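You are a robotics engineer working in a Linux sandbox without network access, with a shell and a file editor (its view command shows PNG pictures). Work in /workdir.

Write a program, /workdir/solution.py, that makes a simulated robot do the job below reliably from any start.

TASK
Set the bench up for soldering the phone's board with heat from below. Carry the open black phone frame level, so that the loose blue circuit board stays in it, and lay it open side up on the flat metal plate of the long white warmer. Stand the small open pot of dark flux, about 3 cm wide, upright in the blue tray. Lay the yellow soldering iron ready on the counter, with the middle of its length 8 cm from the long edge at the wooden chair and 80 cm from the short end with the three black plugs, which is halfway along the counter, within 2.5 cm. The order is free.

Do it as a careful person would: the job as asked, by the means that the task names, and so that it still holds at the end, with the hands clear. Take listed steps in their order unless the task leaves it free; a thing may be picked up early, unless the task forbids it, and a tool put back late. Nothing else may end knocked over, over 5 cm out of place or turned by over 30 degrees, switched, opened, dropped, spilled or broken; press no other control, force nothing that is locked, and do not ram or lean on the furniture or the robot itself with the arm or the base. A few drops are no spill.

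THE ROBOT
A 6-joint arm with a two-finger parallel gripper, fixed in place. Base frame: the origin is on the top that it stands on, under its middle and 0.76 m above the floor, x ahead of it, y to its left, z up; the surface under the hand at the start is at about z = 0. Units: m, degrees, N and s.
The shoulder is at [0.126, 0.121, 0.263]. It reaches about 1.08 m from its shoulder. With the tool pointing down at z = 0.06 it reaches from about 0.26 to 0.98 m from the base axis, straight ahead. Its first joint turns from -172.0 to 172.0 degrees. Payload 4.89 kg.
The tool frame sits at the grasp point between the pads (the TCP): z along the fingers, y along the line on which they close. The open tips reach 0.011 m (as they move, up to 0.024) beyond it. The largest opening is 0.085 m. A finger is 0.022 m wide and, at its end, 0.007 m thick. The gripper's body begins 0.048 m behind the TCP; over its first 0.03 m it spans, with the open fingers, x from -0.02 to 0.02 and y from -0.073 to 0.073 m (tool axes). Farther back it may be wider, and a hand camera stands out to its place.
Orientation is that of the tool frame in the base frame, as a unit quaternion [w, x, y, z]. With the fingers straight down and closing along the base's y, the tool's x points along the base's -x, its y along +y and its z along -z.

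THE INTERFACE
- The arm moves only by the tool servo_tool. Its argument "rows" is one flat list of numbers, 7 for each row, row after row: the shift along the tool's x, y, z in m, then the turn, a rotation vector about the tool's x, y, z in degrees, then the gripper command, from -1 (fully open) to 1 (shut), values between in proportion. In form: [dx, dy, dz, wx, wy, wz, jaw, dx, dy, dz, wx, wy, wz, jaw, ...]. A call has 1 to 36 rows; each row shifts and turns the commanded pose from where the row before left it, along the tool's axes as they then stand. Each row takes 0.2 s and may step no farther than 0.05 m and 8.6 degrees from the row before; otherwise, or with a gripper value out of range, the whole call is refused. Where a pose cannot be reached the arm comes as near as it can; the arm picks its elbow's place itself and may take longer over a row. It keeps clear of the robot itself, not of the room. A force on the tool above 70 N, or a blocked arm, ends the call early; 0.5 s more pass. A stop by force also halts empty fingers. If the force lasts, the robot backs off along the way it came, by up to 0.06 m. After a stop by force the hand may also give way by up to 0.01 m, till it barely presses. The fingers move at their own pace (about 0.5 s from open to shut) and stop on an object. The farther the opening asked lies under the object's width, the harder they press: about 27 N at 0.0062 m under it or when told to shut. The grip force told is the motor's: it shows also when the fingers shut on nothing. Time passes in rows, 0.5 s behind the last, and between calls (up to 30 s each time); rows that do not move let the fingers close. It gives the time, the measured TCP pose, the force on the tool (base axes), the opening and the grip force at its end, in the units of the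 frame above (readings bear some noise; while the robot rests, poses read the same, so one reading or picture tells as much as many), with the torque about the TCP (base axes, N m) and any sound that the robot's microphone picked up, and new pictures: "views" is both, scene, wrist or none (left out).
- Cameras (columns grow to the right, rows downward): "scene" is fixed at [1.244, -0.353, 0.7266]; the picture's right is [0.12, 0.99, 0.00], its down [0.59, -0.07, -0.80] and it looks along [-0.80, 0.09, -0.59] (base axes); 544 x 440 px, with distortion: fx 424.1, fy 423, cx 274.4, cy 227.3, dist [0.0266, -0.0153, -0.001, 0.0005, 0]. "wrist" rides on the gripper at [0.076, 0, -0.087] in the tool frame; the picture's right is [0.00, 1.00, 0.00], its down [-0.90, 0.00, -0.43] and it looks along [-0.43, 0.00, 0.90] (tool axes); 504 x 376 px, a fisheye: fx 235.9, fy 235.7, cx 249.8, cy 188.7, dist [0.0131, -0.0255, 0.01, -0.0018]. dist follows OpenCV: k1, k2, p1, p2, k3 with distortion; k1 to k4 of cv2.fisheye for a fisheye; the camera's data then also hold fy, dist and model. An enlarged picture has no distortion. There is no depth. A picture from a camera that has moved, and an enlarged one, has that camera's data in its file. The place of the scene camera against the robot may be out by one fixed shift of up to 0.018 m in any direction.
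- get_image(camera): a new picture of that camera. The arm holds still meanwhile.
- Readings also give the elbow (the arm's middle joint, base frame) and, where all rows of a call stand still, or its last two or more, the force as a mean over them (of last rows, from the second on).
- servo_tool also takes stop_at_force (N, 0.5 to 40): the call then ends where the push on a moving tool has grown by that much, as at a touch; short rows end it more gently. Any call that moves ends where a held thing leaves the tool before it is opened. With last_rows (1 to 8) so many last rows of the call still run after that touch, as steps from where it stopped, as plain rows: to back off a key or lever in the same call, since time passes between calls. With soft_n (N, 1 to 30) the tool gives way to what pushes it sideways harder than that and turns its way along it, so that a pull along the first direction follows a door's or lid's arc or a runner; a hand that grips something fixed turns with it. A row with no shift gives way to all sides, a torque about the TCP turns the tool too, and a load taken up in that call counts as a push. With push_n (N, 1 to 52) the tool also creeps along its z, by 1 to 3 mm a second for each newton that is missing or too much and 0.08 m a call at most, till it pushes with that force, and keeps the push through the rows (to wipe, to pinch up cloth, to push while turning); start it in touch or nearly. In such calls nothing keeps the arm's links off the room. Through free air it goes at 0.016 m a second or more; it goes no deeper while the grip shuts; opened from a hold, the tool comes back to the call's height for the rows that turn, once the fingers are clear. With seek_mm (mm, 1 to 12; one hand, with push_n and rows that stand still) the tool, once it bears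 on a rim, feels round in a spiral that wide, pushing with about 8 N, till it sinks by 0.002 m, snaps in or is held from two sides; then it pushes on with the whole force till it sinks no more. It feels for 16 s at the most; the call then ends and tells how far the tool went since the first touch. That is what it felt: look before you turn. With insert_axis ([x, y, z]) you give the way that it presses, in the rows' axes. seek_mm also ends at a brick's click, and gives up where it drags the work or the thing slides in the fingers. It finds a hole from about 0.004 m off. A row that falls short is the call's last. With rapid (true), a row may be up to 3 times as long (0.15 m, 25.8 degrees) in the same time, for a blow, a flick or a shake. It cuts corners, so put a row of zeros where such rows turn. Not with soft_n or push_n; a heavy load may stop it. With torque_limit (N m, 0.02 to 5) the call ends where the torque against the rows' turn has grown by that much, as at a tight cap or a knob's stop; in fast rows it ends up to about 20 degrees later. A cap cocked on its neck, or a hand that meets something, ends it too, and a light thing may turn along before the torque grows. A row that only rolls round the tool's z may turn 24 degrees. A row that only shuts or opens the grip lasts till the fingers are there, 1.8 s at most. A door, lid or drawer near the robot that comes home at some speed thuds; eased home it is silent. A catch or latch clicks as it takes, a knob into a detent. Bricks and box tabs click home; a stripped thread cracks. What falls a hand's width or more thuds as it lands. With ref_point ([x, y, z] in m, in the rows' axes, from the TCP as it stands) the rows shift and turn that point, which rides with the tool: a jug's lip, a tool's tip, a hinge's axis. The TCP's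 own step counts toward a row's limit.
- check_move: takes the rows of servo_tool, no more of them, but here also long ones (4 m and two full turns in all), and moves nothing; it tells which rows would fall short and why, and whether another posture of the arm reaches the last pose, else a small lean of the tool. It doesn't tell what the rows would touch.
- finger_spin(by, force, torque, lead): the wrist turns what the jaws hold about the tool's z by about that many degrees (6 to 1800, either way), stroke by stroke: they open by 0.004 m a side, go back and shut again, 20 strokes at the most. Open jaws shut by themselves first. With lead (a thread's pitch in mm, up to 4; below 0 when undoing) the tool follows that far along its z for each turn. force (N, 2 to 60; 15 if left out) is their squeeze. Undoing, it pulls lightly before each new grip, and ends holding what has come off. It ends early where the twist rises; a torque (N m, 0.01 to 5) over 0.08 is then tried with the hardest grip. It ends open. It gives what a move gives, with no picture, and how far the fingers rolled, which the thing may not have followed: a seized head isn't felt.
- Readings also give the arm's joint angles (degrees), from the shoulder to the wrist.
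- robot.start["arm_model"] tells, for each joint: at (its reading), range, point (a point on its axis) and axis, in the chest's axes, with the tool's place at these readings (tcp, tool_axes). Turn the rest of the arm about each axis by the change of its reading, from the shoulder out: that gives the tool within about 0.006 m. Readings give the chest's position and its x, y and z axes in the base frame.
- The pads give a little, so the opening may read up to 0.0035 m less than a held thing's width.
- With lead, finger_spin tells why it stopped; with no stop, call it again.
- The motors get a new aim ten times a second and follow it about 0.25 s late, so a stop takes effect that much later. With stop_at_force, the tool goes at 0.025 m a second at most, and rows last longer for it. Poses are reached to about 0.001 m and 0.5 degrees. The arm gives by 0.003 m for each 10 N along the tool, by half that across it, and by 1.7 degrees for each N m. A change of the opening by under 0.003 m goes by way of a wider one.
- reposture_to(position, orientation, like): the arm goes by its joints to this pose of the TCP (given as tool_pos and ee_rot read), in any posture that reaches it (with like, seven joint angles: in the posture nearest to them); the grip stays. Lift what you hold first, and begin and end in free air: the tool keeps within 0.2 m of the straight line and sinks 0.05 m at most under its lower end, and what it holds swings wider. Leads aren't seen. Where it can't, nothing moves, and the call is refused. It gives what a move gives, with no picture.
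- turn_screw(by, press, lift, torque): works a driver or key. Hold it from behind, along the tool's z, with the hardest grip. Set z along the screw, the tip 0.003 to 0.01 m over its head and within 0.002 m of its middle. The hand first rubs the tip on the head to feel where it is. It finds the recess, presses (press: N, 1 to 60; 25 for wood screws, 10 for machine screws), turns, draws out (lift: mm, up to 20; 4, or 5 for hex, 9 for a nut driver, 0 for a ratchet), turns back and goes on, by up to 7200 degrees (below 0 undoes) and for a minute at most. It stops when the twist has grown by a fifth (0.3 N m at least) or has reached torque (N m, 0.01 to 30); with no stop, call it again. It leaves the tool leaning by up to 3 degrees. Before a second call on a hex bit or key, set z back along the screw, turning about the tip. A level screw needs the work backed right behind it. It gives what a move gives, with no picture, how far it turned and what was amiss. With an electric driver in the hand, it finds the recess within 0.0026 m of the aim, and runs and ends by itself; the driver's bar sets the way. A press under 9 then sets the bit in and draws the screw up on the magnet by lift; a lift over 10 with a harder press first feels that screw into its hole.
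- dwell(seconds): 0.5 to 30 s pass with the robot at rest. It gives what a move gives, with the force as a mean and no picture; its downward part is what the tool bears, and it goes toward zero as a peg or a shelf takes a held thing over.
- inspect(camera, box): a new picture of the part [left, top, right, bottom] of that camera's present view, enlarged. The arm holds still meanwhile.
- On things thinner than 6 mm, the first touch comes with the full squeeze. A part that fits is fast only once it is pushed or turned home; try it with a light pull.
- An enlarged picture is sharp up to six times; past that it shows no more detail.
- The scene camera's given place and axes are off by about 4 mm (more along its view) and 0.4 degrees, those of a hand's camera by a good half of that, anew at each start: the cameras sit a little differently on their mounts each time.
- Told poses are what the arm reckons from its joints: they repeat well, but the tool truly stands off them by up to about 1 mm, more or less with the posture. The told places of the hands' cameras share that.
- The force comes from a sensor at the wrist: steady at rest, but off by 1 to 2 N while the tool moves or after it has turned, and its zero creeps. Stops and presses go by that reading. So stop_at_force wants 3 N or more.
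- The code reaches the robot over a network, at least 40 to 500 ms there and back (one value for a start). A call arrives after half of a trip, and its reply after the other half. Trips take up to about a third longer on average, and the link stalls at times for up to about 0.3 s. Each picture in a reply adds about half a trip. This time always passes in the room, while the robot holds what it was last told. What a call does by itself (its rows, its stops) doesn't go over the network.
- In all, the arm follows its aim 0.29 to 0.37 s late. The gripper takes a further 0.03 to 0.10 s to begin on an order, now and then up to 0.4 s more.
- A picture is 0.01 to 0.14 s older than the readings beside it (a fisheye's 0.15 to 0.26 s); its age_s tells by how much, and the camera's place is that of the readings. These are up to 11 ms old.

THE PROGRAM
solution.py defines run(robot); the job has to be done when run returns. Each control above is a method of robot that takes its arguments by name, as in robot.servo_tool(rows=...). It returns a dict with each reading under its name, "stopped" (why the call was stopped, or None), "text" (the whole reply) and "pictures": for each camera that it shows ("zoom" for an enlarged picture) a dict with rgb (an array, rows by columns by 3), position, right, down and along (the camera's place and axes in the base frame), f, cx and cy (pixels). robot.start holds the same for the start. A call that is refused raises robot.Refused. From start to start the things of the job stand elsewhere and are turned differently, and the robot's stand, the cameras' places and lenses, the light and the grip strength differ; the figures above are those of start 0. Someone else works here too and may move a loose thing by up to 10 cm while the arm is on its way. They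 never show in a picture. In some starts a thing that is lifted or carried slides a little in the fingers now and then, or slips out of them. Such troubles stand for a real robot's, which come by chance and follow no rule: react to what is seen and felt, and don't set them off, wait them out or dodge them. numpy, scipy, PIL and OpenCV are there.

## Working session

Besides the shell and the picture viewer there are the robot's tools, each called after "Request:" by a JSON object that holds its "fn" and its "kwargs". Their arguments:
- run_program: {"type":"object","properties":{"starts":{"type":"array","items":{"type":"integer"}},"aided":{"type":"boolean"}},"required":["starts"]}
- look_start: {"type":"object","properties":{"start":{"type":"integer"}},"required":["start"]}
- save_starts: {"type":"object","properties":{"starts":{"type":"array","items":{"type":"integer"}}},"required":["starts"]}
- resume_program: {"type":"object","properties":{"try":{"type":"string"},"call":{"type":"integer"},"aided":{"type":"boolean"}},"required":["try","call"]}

Start 0 reads:
time: 0.0
tool_pos: [0.5363, -0.1066, 0.2891]
ee_rot: [0.0, 0.0, 1.0, 0.0]
contact_force: [0.0, 0.0, 0.0]
ft_torque: [0.0, 0.0, 0.0]
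width: 0.0852
finger_force: 0.0
joint angles: [-28.6, 1.3, 0.0, 112.2, 113.5, 90.0, -28.6]
elbow: [0.0719, 0.0009, 0.688]
chest position: [-0.0, 0.0001, 0.263]
chest axes: [[1.0, 0.0, 0.0], [0.0, 1.0, 0.0], [0.0, 0.0, 1.0]]
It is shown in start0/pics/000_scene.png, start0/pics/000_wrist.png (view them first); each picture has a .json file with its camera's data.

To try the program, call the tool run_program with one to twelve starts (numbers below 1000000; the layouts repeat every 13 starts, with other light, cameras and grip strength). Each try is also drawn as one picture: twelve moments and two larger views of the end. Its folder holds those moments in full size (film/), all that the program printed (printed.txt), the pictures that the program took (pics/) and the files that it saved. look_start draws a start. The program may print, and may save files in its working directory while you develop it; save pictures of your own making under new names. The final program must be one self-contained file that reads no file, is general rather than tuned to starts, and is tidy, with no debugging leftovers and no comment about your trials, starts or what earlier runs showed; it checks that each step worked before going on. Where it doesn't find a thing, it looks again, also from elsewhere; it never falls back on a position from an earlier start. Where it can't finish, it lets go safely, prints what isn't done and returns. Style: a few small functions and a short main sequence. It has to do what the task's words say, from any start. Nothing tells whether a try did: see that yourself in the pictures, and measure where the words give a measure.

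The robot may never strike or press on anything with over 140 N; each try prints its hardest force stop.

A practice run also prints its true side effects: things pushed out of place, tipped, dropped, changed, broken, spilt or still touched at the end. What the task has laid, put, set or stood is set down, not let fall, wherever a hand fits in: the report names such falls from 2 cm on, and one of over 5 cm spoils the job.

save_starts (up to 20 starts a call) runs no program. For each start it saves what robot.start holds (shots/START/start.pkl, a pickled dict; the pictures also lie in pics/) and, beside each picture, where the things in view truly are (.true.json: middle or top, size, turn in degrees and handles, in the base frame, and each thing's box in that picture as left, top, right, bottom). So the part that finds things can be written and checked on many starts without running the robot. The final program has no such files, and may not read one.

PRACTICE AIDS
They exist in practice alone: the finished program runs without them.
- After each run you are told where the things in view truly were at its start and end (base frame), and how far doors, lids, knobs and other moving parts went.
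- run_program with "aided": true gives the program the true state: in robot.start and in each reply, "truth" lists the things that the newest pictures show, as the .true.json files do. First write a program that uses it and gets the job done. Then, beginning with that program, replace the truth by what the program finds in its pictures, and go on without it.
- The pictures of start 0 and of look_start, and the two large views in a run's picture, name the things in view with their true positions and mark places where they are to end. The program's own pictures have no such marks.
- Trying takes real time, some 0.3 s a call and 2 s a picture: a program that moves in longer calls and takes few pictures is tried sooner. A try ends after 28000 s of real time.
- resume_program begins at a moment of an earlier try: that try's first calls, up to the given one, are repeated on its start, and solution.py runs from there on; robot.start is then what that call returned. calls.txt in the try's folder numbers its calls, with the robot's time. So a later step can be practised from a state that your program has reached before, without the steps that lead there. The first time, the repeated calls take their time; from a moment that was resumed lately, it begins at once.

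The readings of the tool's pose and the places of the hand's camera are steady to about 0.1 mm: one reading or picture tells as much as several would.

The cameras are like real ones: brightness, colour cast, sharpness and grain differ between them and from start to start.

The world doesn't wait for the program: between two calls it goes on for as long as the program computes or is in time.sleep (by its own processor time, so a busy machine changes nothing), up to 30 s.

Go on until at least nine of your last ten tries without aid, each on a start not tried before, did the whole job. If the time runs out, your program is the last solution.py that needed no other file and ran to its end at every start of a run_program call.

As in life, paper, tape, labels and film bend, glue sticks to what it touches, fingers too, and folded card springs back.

```bash
cd /workdir; ls -laR . | head -50; cat start0/pics/*.json
```

```text
.:
total 16
drwxr-xr-x  4 agent agent 4096 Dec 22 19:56 .
drwxr-xr-x 22 root  root  4096 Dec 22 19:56 ..
drwxr-xr-x  2 agent agent 4096 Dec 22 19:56 pics
drwxr-xr-x  3 agent agent 4096 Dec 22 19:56 start0

./pics:
total 8
drwxr-xr-x 2 agent agent 4096 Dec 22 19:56 .
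drwxr-xr-x 4 agent agent 4096 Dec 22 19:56 ..

./start0:
total 12
drwxr-xr-x 3 agent agent 4096 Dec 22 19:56 .
drwxr-xr-x 4 agent agent 4096 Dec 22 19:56 ..
drwxr-xr-x 2 agent agent 4096 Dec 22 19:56 pics

./start0/pics:
total 688
drwxr-xr-x 2 agent agent   4096 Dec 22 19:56 .
drwxr-xr-x 3 agent agent   4096 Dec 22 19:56 ..
-rw-r--r-- 1 agent agent    274 Jan  1  1970 000_scene.json
-rw-r--r-- 1 agent agent 360760 Jan  1  1970 000_scene.png
-rw-r--r-- 1 agent agent    269 Jan  1  1970 000_wrist.json
-rw-r--r-- 1 agent agent 323262 Jan  1  1970 000_wrist.png
{"position": [1.244, -0.353, 0.7266], "right": [0.1174, 0.9931, 0.0], "down": [0.5907, -0.0698, -0.8039], "along": [-0.7983, 0.0944, -0.5948], "f": 424.1, "cx": 274.4, "cy": 227.3, "fy": 423.0, "dist": [0.0266, -0.0153, -0.001, 0.0005, 0], "model": "radial", "age_s": 0.114}{"position": [0.4608, -0.1063, 0.3753], "right": [-0.0014, 1.0, -0.0004], "down": [0.903, 0.0014, 0.4297], "along": [0.4297, 0.0002, -0.903], "f": 235.9, "cx": 249.8, "cy": 188.7, "fy": 235.7, "dist": [0.0131, -0.0255, 0.01, -0.0018], "model": "fisheye", "age_s": 0.18}
```

View /workdir/start0/pics/000_scene.png

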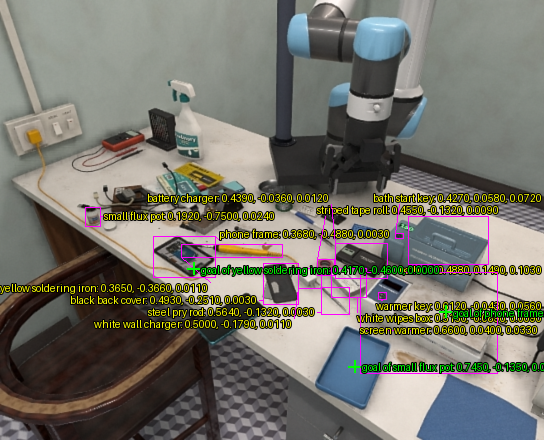

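View /workdir/start0/pics/000_wrist.png

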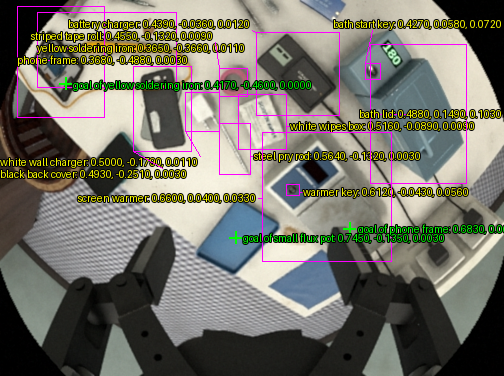

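Request:
{"fn": "save_starts", "kwargs": {"starts": [0,1,2,3,4,5,6,7,8,9,10,11,12,13,14,15,16,17,18,19]}}

```text
shots/0: start.pkl, pics/000_scene.true.json, pics/000_wrist.true.json
shots/1: start.pkl, pics/000_scene.true.json, pics/000_wrist.true.json
shots/2: start.pkl, pics/000_scene.true.json, pics/000_wrist.true.json
shots/3: start.pkl, pics/000_scene.true.json, pics/000_wrist.true.json
shots/4: start.pkl, pics/000_scene.true.json, pics/000_wrist.true.json
shots/5: start.pkl, pics/000_scene.true.json, pics/000_wrist.true.json
shots/6: start.pkl, pics/000_scene.true.json, pics/000_wrist.true.json
start 7: the simulator could not run this start; take another
shots/8: start.pkl, pics/000_scene.true.json, pics/000_wrist.true.json
shots/9: start.pkl, pics/000_scene.true.json, pics/000_wrist.true.json
shots/10: start.pkl, pics/000_scene.true.json, pics/000_wrist.true.json
shots/11: start.pkl, pics/000_scene.true.json, pics/000_wrist.true.json
shots/12: start.pkl, pics/000_scene.true.json, pics/000_wrist.true.json
shots/13: start.pkl, pics/000_scene.true.json, pics/000_wrist.true.json
shots/14: start.pkl, pics/000_scene.true.json, pics/000_wrist.true.json
shots/15: start.pkl, pics/000_scene.true.json, pics/000_wrist.true.json
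shots/16: start.pkl, pics/000_scene.true.json, pics/000_wrist.true.json
shots/17: start.pkl, pics/000_scene.true.json, pics/000_wrist.true.json
shots/18: start.pkl, pics/000_scene.true.json, pics/000_wrist.true.json
shots/19: start.pkl, pics/000_scene.true.json, pics/000_wrist.true.json
```

```bash
cd /workdir; ls -R shots | head -30; ls pics | head; nproc; free -g; python3 -c "import cv2, numpy, scipy, PIL; print(cv2.__version__, numpy.__version__, scipy.__version__)"; pip list 2>/dev/null
```

```text
shots:
0
1
10
11
12
13
14
15
16
17
18
19
2
3
4
5
6
8
9

shots/0:
pics
start.pkl

shots/0/pics:
000_scene.json
000_scene.png
000_scene.true.json
000_wrist.json
2
               total        used        free      shared  buff/cache   available
Mem:               3           0           3           0           0           3
Swap:              0           0           0
4.12.0 2.3.5 1.16.1
```

```bash
cd /workdir; cat shots/0/pics/000_scene.true.json; echo; cat shots/0/pics/000_wrist.true.json; echo; python3 -c "
import pickle
d=pickle.load(open('shots/0/start.pkl','rb'))
for k,v in d.items():
    if k=='pictures':
        for c,p in v.items(): print(c,{a:(b if a!='rgb' else b.shape) for a,b in p.items()})
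    else: print(k,v)
"
```

```text
{"time_s": 0.0, "things": [{"name": "phone frame", "centre": [0.368, -0.488, 0.003], "size": [0.156, 0.086, 0.007], "yaw": 43.0, "tilt": 0, "foot_top_z": [0.0, 0.007], "box": [153, 236, 215, 277]}, {"name": "warming plate", "top": [0.683, 0.064, 0.066], "size": [0.17, 0.096], "yaw": 45.0}, {"name": "small flux pot", "centre": [0.192, -0.75, 0.024], "size": [0.031, 0.031, 0.047], "yaw": -86.0, "tilt": 0, "foot_top_z": [0.0, 0.047], "box": [85, 207, 100, 226]}, {"name": "blue parts tray", "top": [0.745, -0.135, 0.003], "size": [0.15, 0.09], "yaw": 145.0}, {"name": "yellow soldering iron", "centre": [0.365, -0.366, 0.011], "size": [0.269, 0.022, 0.022], "yaw": -104.0, "tilt": 2, "foot_top_z": [-0.004, 0.026], "box": [181, 244, 282, 257]}, {"name": "repair counter", "top": [0.304, -0.488, 0.0], "size": [0.54, 0.24], "yaw": 45.0}, {"name": "warmer key", "centre": [0.612, -0.043, 0.056], "handles": [[0.612, -0.043, 0.058]], "moves": "slides", "axis": [0.0, 0.0, -1.0], "now": -0.0, "shut_open": [0.0, 0.002], "box": [378, 292, 386, 299]}, {"name": "white wipes box", "centre": [0.516, -0.089, 0.009], "size": [0.075, 0.05, 0.018], "yaw": 23.0, "tilt": 0, "foot_top_z": [0.0, 0.018], "box": [331, 268, 366, 297]}, {"name": "steel pry rod", "centre": [0.564, -0.132, 0.003], "size": [0.1, 0.007, 0.006], "yaw": 27.0, "tilt": 0, "foot_top_z": [0.0, 0.006], "box": [321, 287, 349, 314]}, {"name": "white wall charger", "centre": [0.5, -0.179, 0.011], "size": [0.057, 0.03, 0.022], "yaw": 30.0, "tilt": 0, "foot_top_z": [0.0, 0.022], "box": [298, 268, 321, 288]}, {"name": "striped tape roll", "centre": [0.455, -0.132, 0.009], "size": [0.042, 0.04, 0.018], "yaw": 45.0, "tilt": 0, "foot_top_z": [0.0, 0.018], "box": [317, 259, 334, 275]}, {"name": "bath start key",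 "centre": [0.427, 0.058, 0.072], "handles": [[0.427, 0.058, 0.073]], "moves": "slides", "axis": [0.0, 0.0, -1.0], "now": -0.0, "shut_open": [0.0, 0.002], "box": [395, 233, 403, 238]}, {"name": "battery charger", "centre": [0.439, -0.036, 0.012], "size": [0.115, 0.066, 0.024], "yaw": 45.0, "tilt": 0, "foot_top_z": [0.0, 0.024], "box": [335, 243, 387, 278]}, {"name": "bath lid", "centre": [0.488, 0.149, 0.103], "handles": [[0.51, 0.127, 0.123]], "moves": "turns", "axis": [-0.71, -0.71, 0.0], "pivot": [0.448, 0.189, 0.101], "now": -0.0, "shut_open": [0.0, 100.0], "box": [408, 216, 488, 264]}, {"name": "screen warmer", "centre": [0.66, 0.04, 0.033], "size": [0.25, 0.11, 0.066], "yaw": 45.0, "tilt": 0, "foot_top_z": [0.0, 0.066], "box": [360, 272, 497, 373]}, {"name": "black back cover", "centre": [0.493, -0.251, 0.003], "size": [0.13, 0.058, 0.002], "yaw": 7.0, "tilt": 0, "foot_top_z": [0.002, 0.004], "box": [263, 263, 298, 304]}]}
{"time_s": 0.0, "things": [{"name": "phone frame", "centre": [0.368, -0.488, 0.003], "size": [0.156, 0.086, 0.007], "yaw": 43.0, "tilt": 0, "foot_top_z": [0.0, 0.007], "box": [17, 6, 104, 117]}, {"name": "warming plate", "top": [0.683, 0.064, 0.066], "size": [0.17, 0.096], "yaw": 45.0}, {"name": "small flux pot", "centre": [0.192, -0.75, 0.024], "size": [0.031, 0.031, 0.047], "yaw": -86.0, "tilt": 0, "foot_top_z": [0.0, 0.047]}, {"name": "blue parts tray", "top": [0.745, -0.135, 0.003], "size": [0.15, 0.09], "yaw": 145.0}, {"name": "yellow soldering iron", "centre": [0.365, -0.366, 0.011], "size": [0.269, 0.022, 0.022], "yaw": -104.0, "tilt": 2, "foot_top_z": [-0.004, 0.026], "box": [37, 12, 176, 87]}, {"name": "repair counter", "top": [0.304, -0.488, 0.0], "size": [0.54, 0.24], "yaw": 45.0}, {"name": "warmer key", "centre": [0.612, -0.043, 0.056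], "handles": [[0.612, -0.043, 0.058]], "moves": "slides", "axis": [0.0, 0.0, -1.0], "now": -0.0, "shut_open": [0.0, 0.002], "box": [286, 184, 299, 195]}, {"name": "white wipes box", "centre": [0.516, -0.089, 0.009], "size": [0.075, 0.05, 0.018], "yaw": 23.0, "tilt": 0, "foot_top_z": [0.0, 0.018], "box": [238, 94, 286, 149]}, {"name": "steel pry rod", "centre": [0.564, -0.132, 0.003], "size": [0.1, 0.007, 0.006], "yaw": 27.0, "tilt": 0, "foot_top_z": [0.0, 0.006], "box": [219, 123, 250, 174]}, {"name": "white wall charger", "centre": [0.5, -0.179, 0.011], "size": [0.057, 0.03, 0.022], "yaw": 30.0, "tilt": 0, "foot_top_z": [0.0, 0.022], "box": [185, 92, 219, 131]}, {"name": "striped tape roll", "centre": [0.455, -0.132, 0.009], "size": [0.042, 0.04, 0.018], "yaw": 45.0, "tilt": 0, "foot_top_z": [0.0, 0.018], "box": [219, 68, 247, 96]}, {"name": "bath start key", "centre": [0.427, 0.058, 0.072], "handles": [[0.427, 0.058, 0.073]], "moves": "slides", "axis": [0.0, 0.0, -1.0], "now": -0.0, "shut_open": [0.0, 0.002], "box": [365, 63, 380, 79]}, {"name": "battery charger", "centre": [0.439, -0.036, 0.012], "size": [0.115, 0.066, 0.024], "yaw": 45.0, "tilt": 0, "foot_top_z": [0.0, 0.024], "box": [256, 32, 339, 115]}, {"name": "bath lid", "centre": [0.488, 0.149, 0.103], "handles": [[0.51, 0.127, 0.123]], "moves": "turns", "axis": [-0.71, -0.71, 0.0], "pivot": [0.448, 0.189, 0.101], "now": -0.0, "shut_open": [0.0, 100.0], "box": [370, 44, 466, 183]}, {"name": "screen warmer", "centre": [0.66, 0.04, 0.033], "size": [0.25, 0.11, 0.066], "yaw": 45.0, "tilt": 0, "foot_top_z": [0.0, 0.066], "box": [262, 132, 391, 261]}, {"name": "black back cover", "centre": [0.493, -0.251, 0.003], "size": [0.13, 0.058, 0.002], "yaw": 7.0, "tilt": 0, "foot_top_z": [0.002, 0.004], "box": [133, 66, 191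, 151]}]}
stopped None
text time: 0.0
tool_pos: [0.5363, -0.1066, 0.2891]
ee_rot: [0.0, 0.0, 1.0, 0.0]
contact_force: [0.0, 0.0, 0.0]
ft_torque: [0.0, 0.0, 0.0]
width: 0.0852
finger_force: 0.0
joint angles: [-28.6, 1.3, 0.0, 112.2, 113.5, 90.0, -28.6]
elbow: [0.0719, 0.0009, 0.688]
chest position: [-0.0, 0.0001, 0.263]
chest axes: [[1.0, 0.0, 0.0], [0.0, 1.0, 0.0], [0.0, 0.0, 1.0]]
time 0.0
tool_pos [0.5363, -0.1066, 0.2891]
ee_rot [0.0, 0.0, 1.0, 0.0]
contact_force [0.0, 0.0, 0.0]
ft_torque [0.0, 0.0, 0.0]
width 0.0852
finger_force 0.0
joint angles [-28.6, 1.3, 0.0, 112.2, 113.5, 90.0, -28.6]
elbow [0.0719, 0.0009, 0.688]
chest position [-0.0, 0.0001, 0.263]
chest axes [[1.0, 0.0, 0.0], [0.0, 1.0, 0.0], [0.0, 0.0, 1.0]]
scene {'position': array([ 1.244 , -0.353 ,  0.7266]), 'right': array([0.1174, 0.9931, 0.    ]), 'down': array([ 0.5907, -0.0698, -0.8039]), 'along': array([-0.7983,  0.0944, -0.5948]), 'f': 424.1, 'cx': 274.4, 'cy': 227.3, 'fy': 423.0, 'dist': array([ 0.0266, -0.0153, -0.001 ,  0.0005,  0.    ]), 'model': 'radial', 'age_s': 0.114, 'rgb': (440, 544, 3)}
wrist {'position': array([ 0.4608, -0.1063,  0.3753]), 'right': array([-1.4e-03,  1.0e+00, -4.0e-04]), 'down': array([0.903 , 0.0014, 0.4297]), 'along': array([ 4.297e-01,  2.000e-04, -9.030e-01]), 'f': 235.9, 'cx': 249.8, 'cy': 188.7, 'fy': 235.7, 'dist': array([ 0.0131, -0.0255,  0.01  , -0.0018]), 'model': 'fisheye', 'age_s': 0.18, 'rgb': (376, 504, 3)}
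arm_model {'at': [-28.57, 1.34, 0.0, 112.2, 113.52, 90.0, -28.57], 'range': [[-170.0, 170.0], [-95.0, 112.0], [0.0, 0.0], [2.0, 164.0], [-66.0, 273.0], [-170.0, 170.0], [-175.0, 175.0]], 'point': [[0.06, 0.0, 0.0], [0.126, 0.1212, 0.0], [0.126, 0.1212, 0.0], [0.0721, 0.0014, 0.4249], [0.3877, -0.1705, 0.2684], [0.4484, -0.0589, 0.2684], [0.5362, -0.1067, 0.1684]], 'axis': [[0.0, 0.0, 1.0], [0.4782, 0.8783, 0.0], [0.0, 0.0, 0.0], [0.4782, 0.8783, 0.0], [-0.4782, -0.8783, 0.0], [-0.8783, 0.4782, 0.0003], [-0.0002, 0.0002, -1.0]], 'slides': [False, False, False, False, False, False, False], 'tcp': [0.5362, -0.1067, 0.0263], 'tool_axes': [[-1.0, -0.0001, 0.0002], [-0.0001, 1.0, 0.0002], [-0.0002, 0.0002, -1.0]]}
```

```bash
cd /workdir; mkdir -p tmp; python3 -c "
import cv2
im=cv2.imread('shots/0/pics/000_scene.png'); cv2.imwrite('tmp/a.png',cv2.resize(im,None,fx=2.5,fy=2.5,interpolation=cv2.INTER_CUBIC))
im=cv2.imread('shots/0/pics/000_wrist.png'); cv2.imwrite('tmp/b.png',cv2.resize(im,None,fx=2.5,fy=2.5,interpolation=cv2.INTER_CUBIC))
"
```

```text
(no output)
```

View /workdir/tmp/a.png

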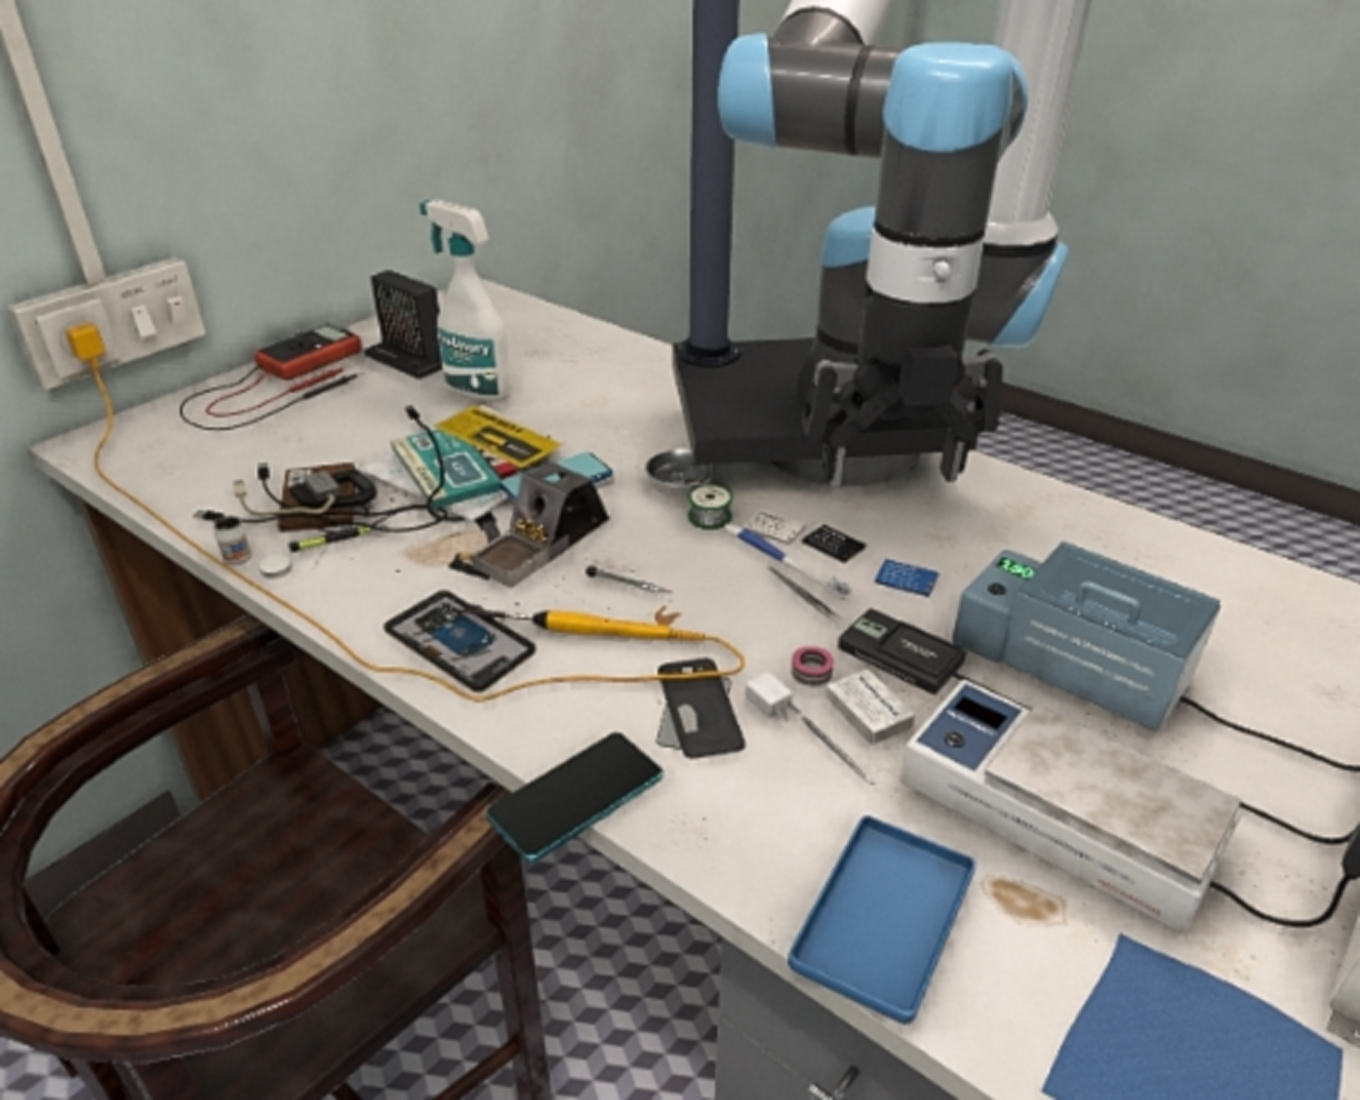

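View /workdir/tmp/b.png

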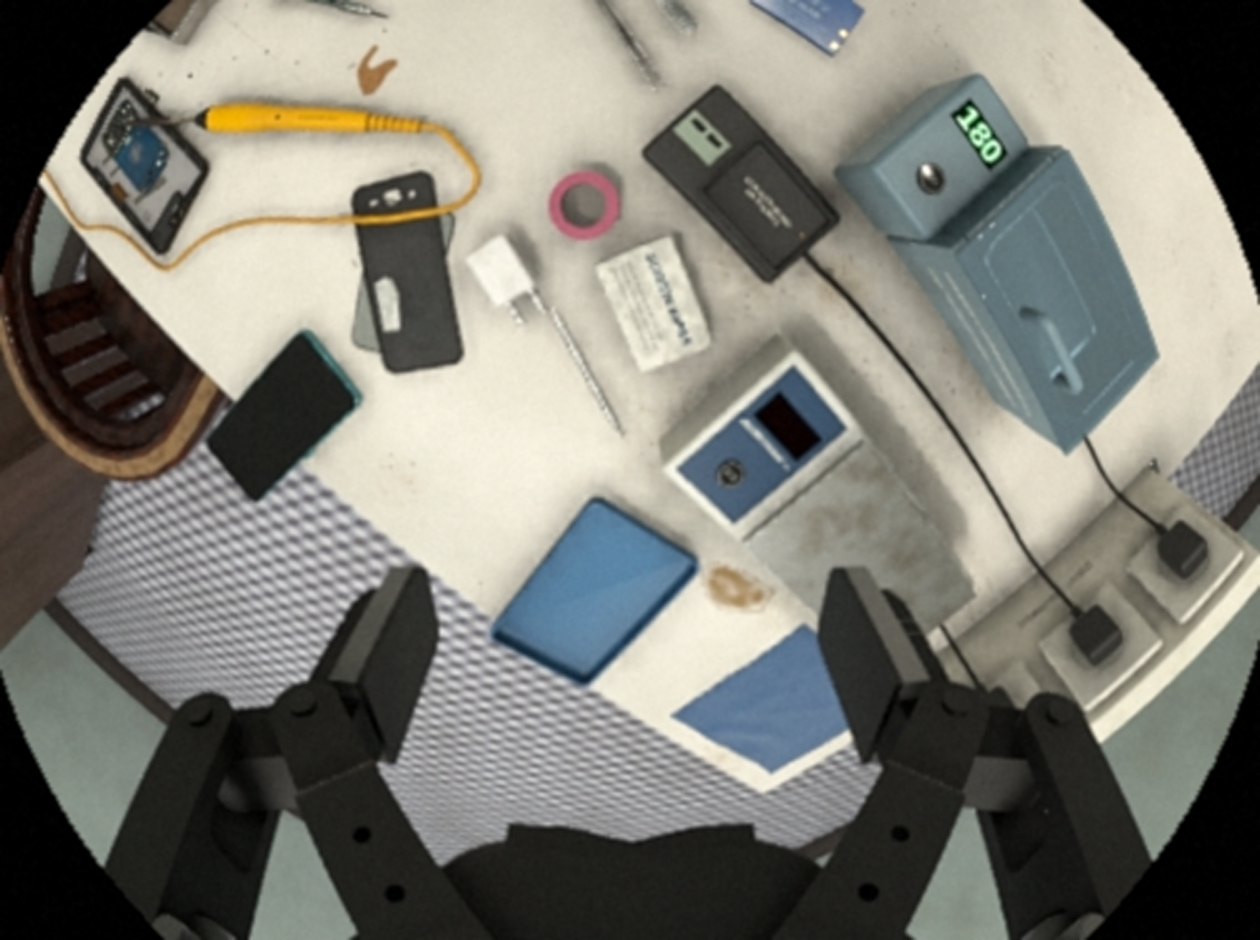

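```bash
cd /workdir; python3 -c "
import cv2, numpy as np, json
S=[0,1,2,3,4,5,6,8,9,10,11,12,13,14,15,16,17,18,19]
for k in range(0,len(S),6):
    ims=[]
    for s in S[k:k+6]:
        im=cv2.imread(f'shots/{s}/pics/000_scene.png'); print(s,im.shape)
        im=cv2.resize(im,(653,528),interpolation=cv2.INTER_CUBIC); cv2.putText(im,str(s),(10,30),0,1,(0,0,255),2); ims.append(im)
    while len(ims)<6: ims.append(np.zeros_like(ims[0]))
    cv2.imwrite(f'tmp/m{k//6}.png',np.vstack([np.hstack(ims[:3]),np.hstack(ims[3:])]))
import pickle
for s in S:
    T={t['name']:t for t in json.load(open(f'shots/{s}/pics/000_wrist.true.json'))['things']}
    T.update({t['name']:t for t in json.load(open(f'shots/{s}/pics/000_scene.true.json'))['things']})
    d=pickle.load(open(f'shots/{s}/start.pkl','rb'))
    print(s, d['tool_pos'], d['ee_rot'], d['pictures']['scene']['position'],d['pictures']['scene']['f'],d['pictures']['wrist']['f'], d['chest position'])
    for n in ['phone frame','warming plate','small flux pot','blue parts tray','yellow soldering iron','repair counter']:
        t=T.get(n)
        print('   ',n,t and (t.get('centre',t.get('top')),t['size'],t['yaw'],t.get('tilt')))
"
```

```text
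0 (440, 544, 3)
1 (440, 544, 3)
2 (440, 544, 3)
3 (440, 544, 3)
4 (440, 544, 3)
5 (440, 544, 3)
6 (440, 544, 3)
8 (440, 544, 3)
9 (440, 544, 3)
10 (440, 544, 3)
11 (440, 544, 3)
12 (440, 544, 3)
13 (440, 544, 3)
14 (440, 544, 3)
15 (440, 544, 3)
16 (440, 544, 3)
17 (440, 544, 3)
18 (440, 544, 3)
19 (440, 544, 3)
0 [0.5363, -0.1066, 0.2891] [0.0, 0.0, 1.0, 0.0] [ 1.244  -0.353   0.7266] 424.1 235.9 [-0.0, 0.0001, 0.263]
    phone frame ([0.368, -0.488, 0.003], [0.156, 0.086, 0.007], 43.0, 0)
    warming plate ([0.683, 0.064, 0.066], [0.17, 0.096], 45.0, None)
    small flux pot ([0.192, -0.75, 0.024], [0.031, 0.031, 0.047], -86.0, 0)
    blue parts tray ([0.745, -0.135, 0.003], [0.15, 0.09], 145.0, None)
    yellow soldering iron ([0.365, -0.366, 0.011], [0.269, 0.022, 0.022], -104.0, 2)
    repair counter ([0.304, -0.488, 0.0], [0.54, 0.24], 45.0, None)
1 [0.3671, -0.3532, 0.3118] [0.0, 0.0, 1.0, 0.0] [1.0023 0.6552 1.0462] 585.6 235.9 [-0.0001, 0.0001, 0.2629]
    phone frame ([0.368, -0.488, 0.003], [0.156, 0.086, 0.007], 43.0, 0)
    warming plate ([0.683, 0.064, 0.066], [0.17, 0.096], 45.0, None)
    small flux pot ([0.225, -0.584, 0.024], [0.031, 0.031, 0.047], -52.0, 0)
    blue parts tray ([0.703, -0.17, 0.003], [0.15, 0.09], -160.0, None)
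    yellow soldering iron ([0.365, -0.366, 0.011], [0.269, 0.022, 0.022], -104.0, 2)
    repair counter ([0.304, -0.488, 0.0], [0.54, 0.24], 45.0, None)
2 [0.4085, -0.2478, 0.2968] [0.0, 0.0, 1.0, 0.0] [ 1.2239 -0.1223  0.7189] 493.7 235.9 [0.0, -0.0, 0.263]
    phone frame ([0.332, -0.523, 0.003], [0.156, 0.086, 0.007], 43.0, 0)
    warming plate ([0.648, 0.028, 0.066], [0.17, 0.096], 45.0, None)
    small flux pot ([0.221, -0.572, 0.024], [0.031, 0.031, 0.047], 82.0, 0)
    blue parts tray ([0.75, -0.146, 0.003], [0.15, 0.09], -63.0, None)
    yellow soldering iron ([0.329, -0.401, 0.011], [0.269, 0.022, 0.022], -104.0, 2)
    repair counter ([0.269, -0.523, 0.0], [0.54, 0.24], 45.0, None)
3 [0.5577, -0.0586, 0.3143] [0.0, 0.0, 1.0, 0.0] [ 1.2984 -0.4067  1.2394] 601.9 235.9 [0.0001, 0.0002, 0.263]
    phone frame ([0.403, -0.452, 0.003], [0.156, 0.086, 0.007], 43.0, 0)
    warming plate ([0.718, 0.099, 0.066], [0.17, 0.096], 45.0, None)
    small flux pot ([0.31, -0.573, 0.024], [0.031, 0.031, 0.047], 28.0, 0)
    blue parts tray ([0.806, -0.057, 0.003], [0.15, 0.09], -62.0, None)
    yellow soldering iron ([0.4, -0.331, 0.011], [0.269, 0.022, 0.022], -104.0, 2)
    repair counter ([0.339, -0.453, 0.0], [0.54, 0.24], 45.0, None)
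4 [0.468, -0.2834, 0.2798] [0.0, 0.0, 1.0, 0.0] [-0.4597 -0.496   0.758 ] 601.9 235.9 [0.0002, -0.0001, 0.2629]
    phone frame ([0.332, -0.452, 0.003], [0.156, 0.086, 0.007], 43.0, 0)
    warming plate ([0.648, 0.099, 0.066], [0.17, 0.096], 45.0, None)
    small flux pot ([0.223, -0.595, 0.024], [0.031, 0.031, 0.047], 50.0, 0)
    blue parts tray ([0.659, -0.146, 0.003], [0.15, 0.09], 60.0, None)
    yellow soldering iron ([0.329, -0.331, 0.011], [0.269, 0.022, 0.022], -104.0, 2)
    repair counter ([0.269, -0.453, 0.0], [0.54, 0.24], 45.0, None)
5 [0.078, -0.4252, 0.3561] [-0.001, 0.0, 1.0, -0.001] [0.6049 0.567  0.7797] 441.7 235.9 [-0.0, -0.0, 0.2631]
    phone frame ([0.368, -0.488, 0.003], [0.156, 0.086, 0.007], 43.0, 0)
    warming plate ([0.683, 0.064, 0.066], [0.17, 0.096], 45.0, None)
    small flux pot ([0.304, -0.61, 0.024], [0.031, 0.031, 0.047], 24.0, 0)
    blue parts tray ([0.769, -0.12, 0.003], [0.15, 0.09], -6.0, None)
    yellow soldering iron ([0.365, -0.366, 0.011], [0.269, 0.022, 0.022], -104.0, 2)
    repair counter ([0.304, -0.488, 0.0], [0.54, 0.24], 45.0, None)
6 [0.533, -0.2067, 0.287] [0.0, 0.0, 1.0, 0.0] [ 0.8297 -0.6404  1.0297] 471.7 235.9 [-0.0001, 0.0001, 0.2632]
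    phone frame ([0.403, -0.452, 0.003], [0.156, 0.086, 0.007], 43.0, 0)
    warming plate ([0.718, 0.099, 0.066], [0.17, 0.096], 45.0, None)
    small flux pot ([0.341, -0.555, 0.024], [0.031, 0.031, 0.047], 117.0, 0)
    blue parts tray ([0.731, -0.142, 0.003], [0.15, 0.09], -125.0, None)
    yellow soldering iron ([0.4, -0.331, 0.011], [0.269, 0.022, 0.022], -104.0, 2)
    repair counter ([0.339, -0.453, 0.0], [0.54, 0.24], 45.0, None)
8 [0.5031, -0.0707, 0.372] [0.0, 0.0, 1.0, 0.0] [ 0.2299 -1.0207  0.8401] 384.8 235.9 [-0.0001, -0.0, 0.2632]
    phone frame ([0.368, -0.488, 0.003], [0.156, 0.086, 0.007], 43.0, 0)
    warming plate ([0.683, 0.064, 0.066], [0.17, 0.096], 45.0, None)
    small flux pot ([0.298, -0.647, 0.024], [0.031, 0.031, 0.047], -133.0, 0)
    blue parts tray ([0.699, -0.162, 0.003], [0.15, 0.09], -139.0, None)
    yellow soldering iron ([0.365, -0.366, 0.011], [0.269, 0.022, 0.022], -104.0, 2)
    repair counter ([0.304, -0.488, 0.0], [0.54, 0.24], 45.0, None)
9 [0.4528, 0.0819, 0.3012] [0.001, 0.001, 1.0, 0.0] [ 0.1154 -0.9538  0.7553] 386.2 235.9 [0.0001, -0.0, 0.263]
    phone frame ([0.438, -0.417, 0.003], [0.156, 0.086, 0.007], 43.0, 0)
    warming plate ([0.754, 0.134, 0.066], [0.17, 0.096], 45.0, None)
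    small flux pot ([0.375, -0.542, 0.024], [0.031, 0.031, 0.047], -86.0, 0)
    blue parts tray ([0.733, -0.166, 0.003], [0.15, 0.09], 143.0, None)
    yellow soldering iron ([0.435, -0.295, 0.011], [0.269, 0.022, 0.022], -104.0, 2)
    repair counter ([0.375, -0.417, 0.0], [0.54, 0.24], 45.0, None)
10 [0.198, -0.4422, 0.3726] [0.0, 0.0, 1.0, 0.0] [ 1.1358 -0.4777  0.8244] 448.7 235.9 [0.0002, -0.0002, 0.263]
    phone frame ([0.368, -0.417, 0.003], [0.156, 0.086, 0.007], 43.0, 0)
    warming plate ([0.683, 0.134, 0.066], [0.17, 0.096], 45.0, None)
    small flux pot ([0.273, -0.566, 0.024], [0.031, 0.031, 0.047], 172.0, 0)
    blue parts tray ([0.769, -0.018, 0.003], [0.15, 0.09], 24.0, None)
    yellow soldering iron ([0.365, -0.295, 0.011], [0.269, 0.022, 0.022], -104.0, 2)
    repair counter ([0.304, -0.417, 0.0], [0.54, 0.24], 45.0, None)
11 [0.2398, -0.5004, 0.362] [0.0, 0.0, 1.0, 0.0] [0.9066 0.1842 0.9763] 399.4 235.9 [0.0001, 0.0001, 0.263]
    phone frame ([0.368, -0.488, 0.003], [0.156, 0.086, 0.007], 43.0, 0)
    warming plate ([0.683, 0.064, 0.066], [0.17, 0.096], 45.0, None)
    small flux pot ([0.309, -0.629, 0.024], [0.031, 0.031, 0.047], 114.0, 0)
    blue parts tray ([0.742, -0.129, 0.003], [0.15, 0.09], 20.0, None)
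    yellow soldering iron ([0.365, -0.366, 0.011], [0.269, 0.022, 0.022], -104.0, 2)
    repair counter ([0.304, -0.488, 0.0], [0.54, 0.24], 45.0, None)
12 [0.3015, -0.5322, 0.3278] [0.0, 0.0, 1.0, 0.0] [1.1157 0.3241 0.7234] 451.2 235.9 [-0.0, 0.0, 0.263]
    phone frame ([0.368, -0.417, 0.003], [0.156, 0.086, 0.007], 43.0, 0)
    warming plate ([0.683, 0.134, 0.066], [0.17, 0.096], 45.0, None)
    small flux pot ([0.203, -0.508, 0.024], [0.031, 0.031, 0.047], -155.0, 0)
    blue parts tray ([0.762, -0.046, 0.003], [0.15, 0.09], 147.0, None)
    yellow soldering iron ([0.365, -0.295, 0.011], [0.269, 0.022, 0.022], -104.0, 2)
    repair counter ([0.304, -0.417, 0.0], [0.54, 0.24], 45.0, None)
13 [0.5453, -0.002, 0.2836] [0.0, 0.0, 1.0, 0.0] [ 1.0021 -0.7276  0.8461] 375.4 235.9 [-0.0, -0.0001, 0.2631]
    phone frame ([0.368, -0.488, 0.003], [0.156, 0.086, 0.007], 43.0, 0)
    warming plate ([0.683, 0.064, 0.066], [0.17, 0.096], 45.0, None)
    small flux pot ([0.192, -0.75, 0.024], [0.031, 0.031, 0.047], -86.0, 0)
    blue parts tray ([0.745, -0.135, 0.003], [0.15, 0.09], 145.0, None)
    yellow soldering iron ([0.365, -0.366, 0.011], [0.269, 0.022, 0.022], -104.0, 2)
    repair counter ([0.304, -0.488, 0.0], [0.54, 0.24], 45.0, None)
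14 [0.2782, -0.5668, 0.28] [0.0, 0.0, 1.0, 0.0] [0.8433 0.3717 0.8869] 400.8 235.9 [0.0, 0.0, 0.2629]
    phone frame ([0.368, -0.488, 0.003], [0.156, 0.086, 0.007], 43.0, 0)
    warming plate ([0.683, 0.064, 0.066], [0.17, 0.096], 45.0, None)
    small flux pot ([0.225, -0.584, 0.024], [0.031, 0.031, 0.047], -52.0, 0)
    blue parts tray ([0.703, -0.17, 0.003], [0.15, 0.09], -160.0, None)
    yellow soldering iron ([0.365, -0.366, 0.011], [0.269, 0.022, 0.022], -104.0, 2)
    repair counter ([0.304, -0.488, 0.0], [0.54, 0.24], 45.0, None)
15 [0.5801, -0.2553, 0.339] [0.0, 0.0, 1.0, 0.0] [-0.0947 -0.6952  1.0118] 417.5 235.9 [-0.0001, -0.0001, 0.2633]
    phone frame ([0.332, -0.523, 0.003], [0.156, 0.086, 0.007], 43.0, 0)
    warming plate ([0.648, 0.028, 0.066], [0.17, 0.096], 45.0, None)
    small flux pot ([0.221, -0.572, 0.024], [0.031, 0.031, 0.047], 82.0, 0)
    blue parts tray ([0.75, -0.147, 0.008], [0.16, 0.1, 0.016], -63.0, 0)
    yellow soldering iron ([0.329, -0.401, 0.011], [0.269, 0.022, 0.022], -104.0, 2)
    repair counter ([0.269, -0.523, 0.0], [0.54, 0.24], 45.0, None)
16 [0.6314, 0.0194, 0.3765] [0.001, 0.0, 1.0, 0.0] [ 1.5534 -0.2464  0.981 ] 601.9 235.9 [-0.0001, 0.0001, 0.263]
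    phone frame ([0.403, -0.452, 0.003], [0.156, 0.086, 0.007], 43.0, 0)
    warming plate ([0.718, 0.099, 0.066], [0.17, 0.096], 45.0, None)
    small flux pot ([0.31, -0.574, 0.024], [0.031, 0.031, 0.047], 28.0, 0)
    blue parts tray ([0.806, -0.057, 0.003], [0.15, 0.09], -62.0, None)
    yellow soldering iron ([0.4, -0.331, 0.011], [0.269, 0.022, 0.022], -104.0, 2)
    repair counter ([0.339, -0.453, 0.0], [0.54, 0.24], 45.0, None)
17 [0.5132, -0.0405, 0.3711] [0.0, 0.0, 1.0, 0.0] [ 1.0231 -0.5746  0.8751] 448.4 235.9 [0.0001, 0.0, 0.2628]
    phone frame ([0.332, -0.452, 0.003], [0.156, 0.086, 0.007], 43.0, 0)
    warming plate ([0.648, 0.099, 0.066], [0.17, 0.096], 45.0, None)
    small flux pot ([0.223, -0.595, 0.024], [0.031, 0.031, 0.047], 50.0, 0)
    blue parts tray ([0.659, -0.146, 0.003], [0.15, 0.09], 60.0, None)
    yellow soldering iron ([0.329, -0.331, 0.011], [0.269, 0.022, 0.022], -104.0, 2)
    repair counter ([0.269, -0.453, 0.0], [0.54, 0.24], 45.0, None)
18 [0.3831, -0.2445, 0.3606] [0.0, 0.0, 1.0, 0.0] [ 0.8662 -0.9509  1.2747] 601.9 235.9 [0.0001, 0.0001, 0.263]
    phone frame ([0.368, -0.488, 0.003], [0.156, 0.086, 0.007], 43.0, 0)
    warming plate ([0.683, 0.064, 0.066], [0.17, 0.096], 45.0, None)
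    small flux pot ([0.304, -0.61, 0.024], [0.031, 0.031, 0.047], 24.0, 0)
    blue parts tray ([0.769, -0.12, 0.003], [0.15, 0.09], -6.0, None)
    yellow soldering iron ([0.365, -0.366, 0.011], [0.269, 0.022, 0.022], -104.0, 2)
    repair counter ([0.304, -0.488, 0.0], [0.54, 0.24], 45.0, None)
19 [0.3375, -0.291, 0.2824] [0.0, 0.001, 1.0, -0.001] [ 0.9062 -0.6212  0.9979] 459.7 235.9 [-0.0002, -0.0, 0.2628]
    phone frame ([0.403, -0.452, 0.003], [0.156, 0.086, 0.007], 43.0, 0)
    warming plate ([0.718, 0.099, 0.066], [0.17, 0.096], 45.0, None)
    small flux pot ([0.341, -0.555, 0.024], [0.031, 0.031, 0.047], 117.0, 0)
    blue parts tray ([0.731, -0.142, 0.003], [0.15, 0.09], -125.0, None)
    yellow soldering iron ([0.4, -0.331, 0.011], [0.269, 0.022, 0.022], -104.0, 2)
    repair counter ([0.339, -0.453, 0.0], [0.54, 0.24], 45.0, None)
```

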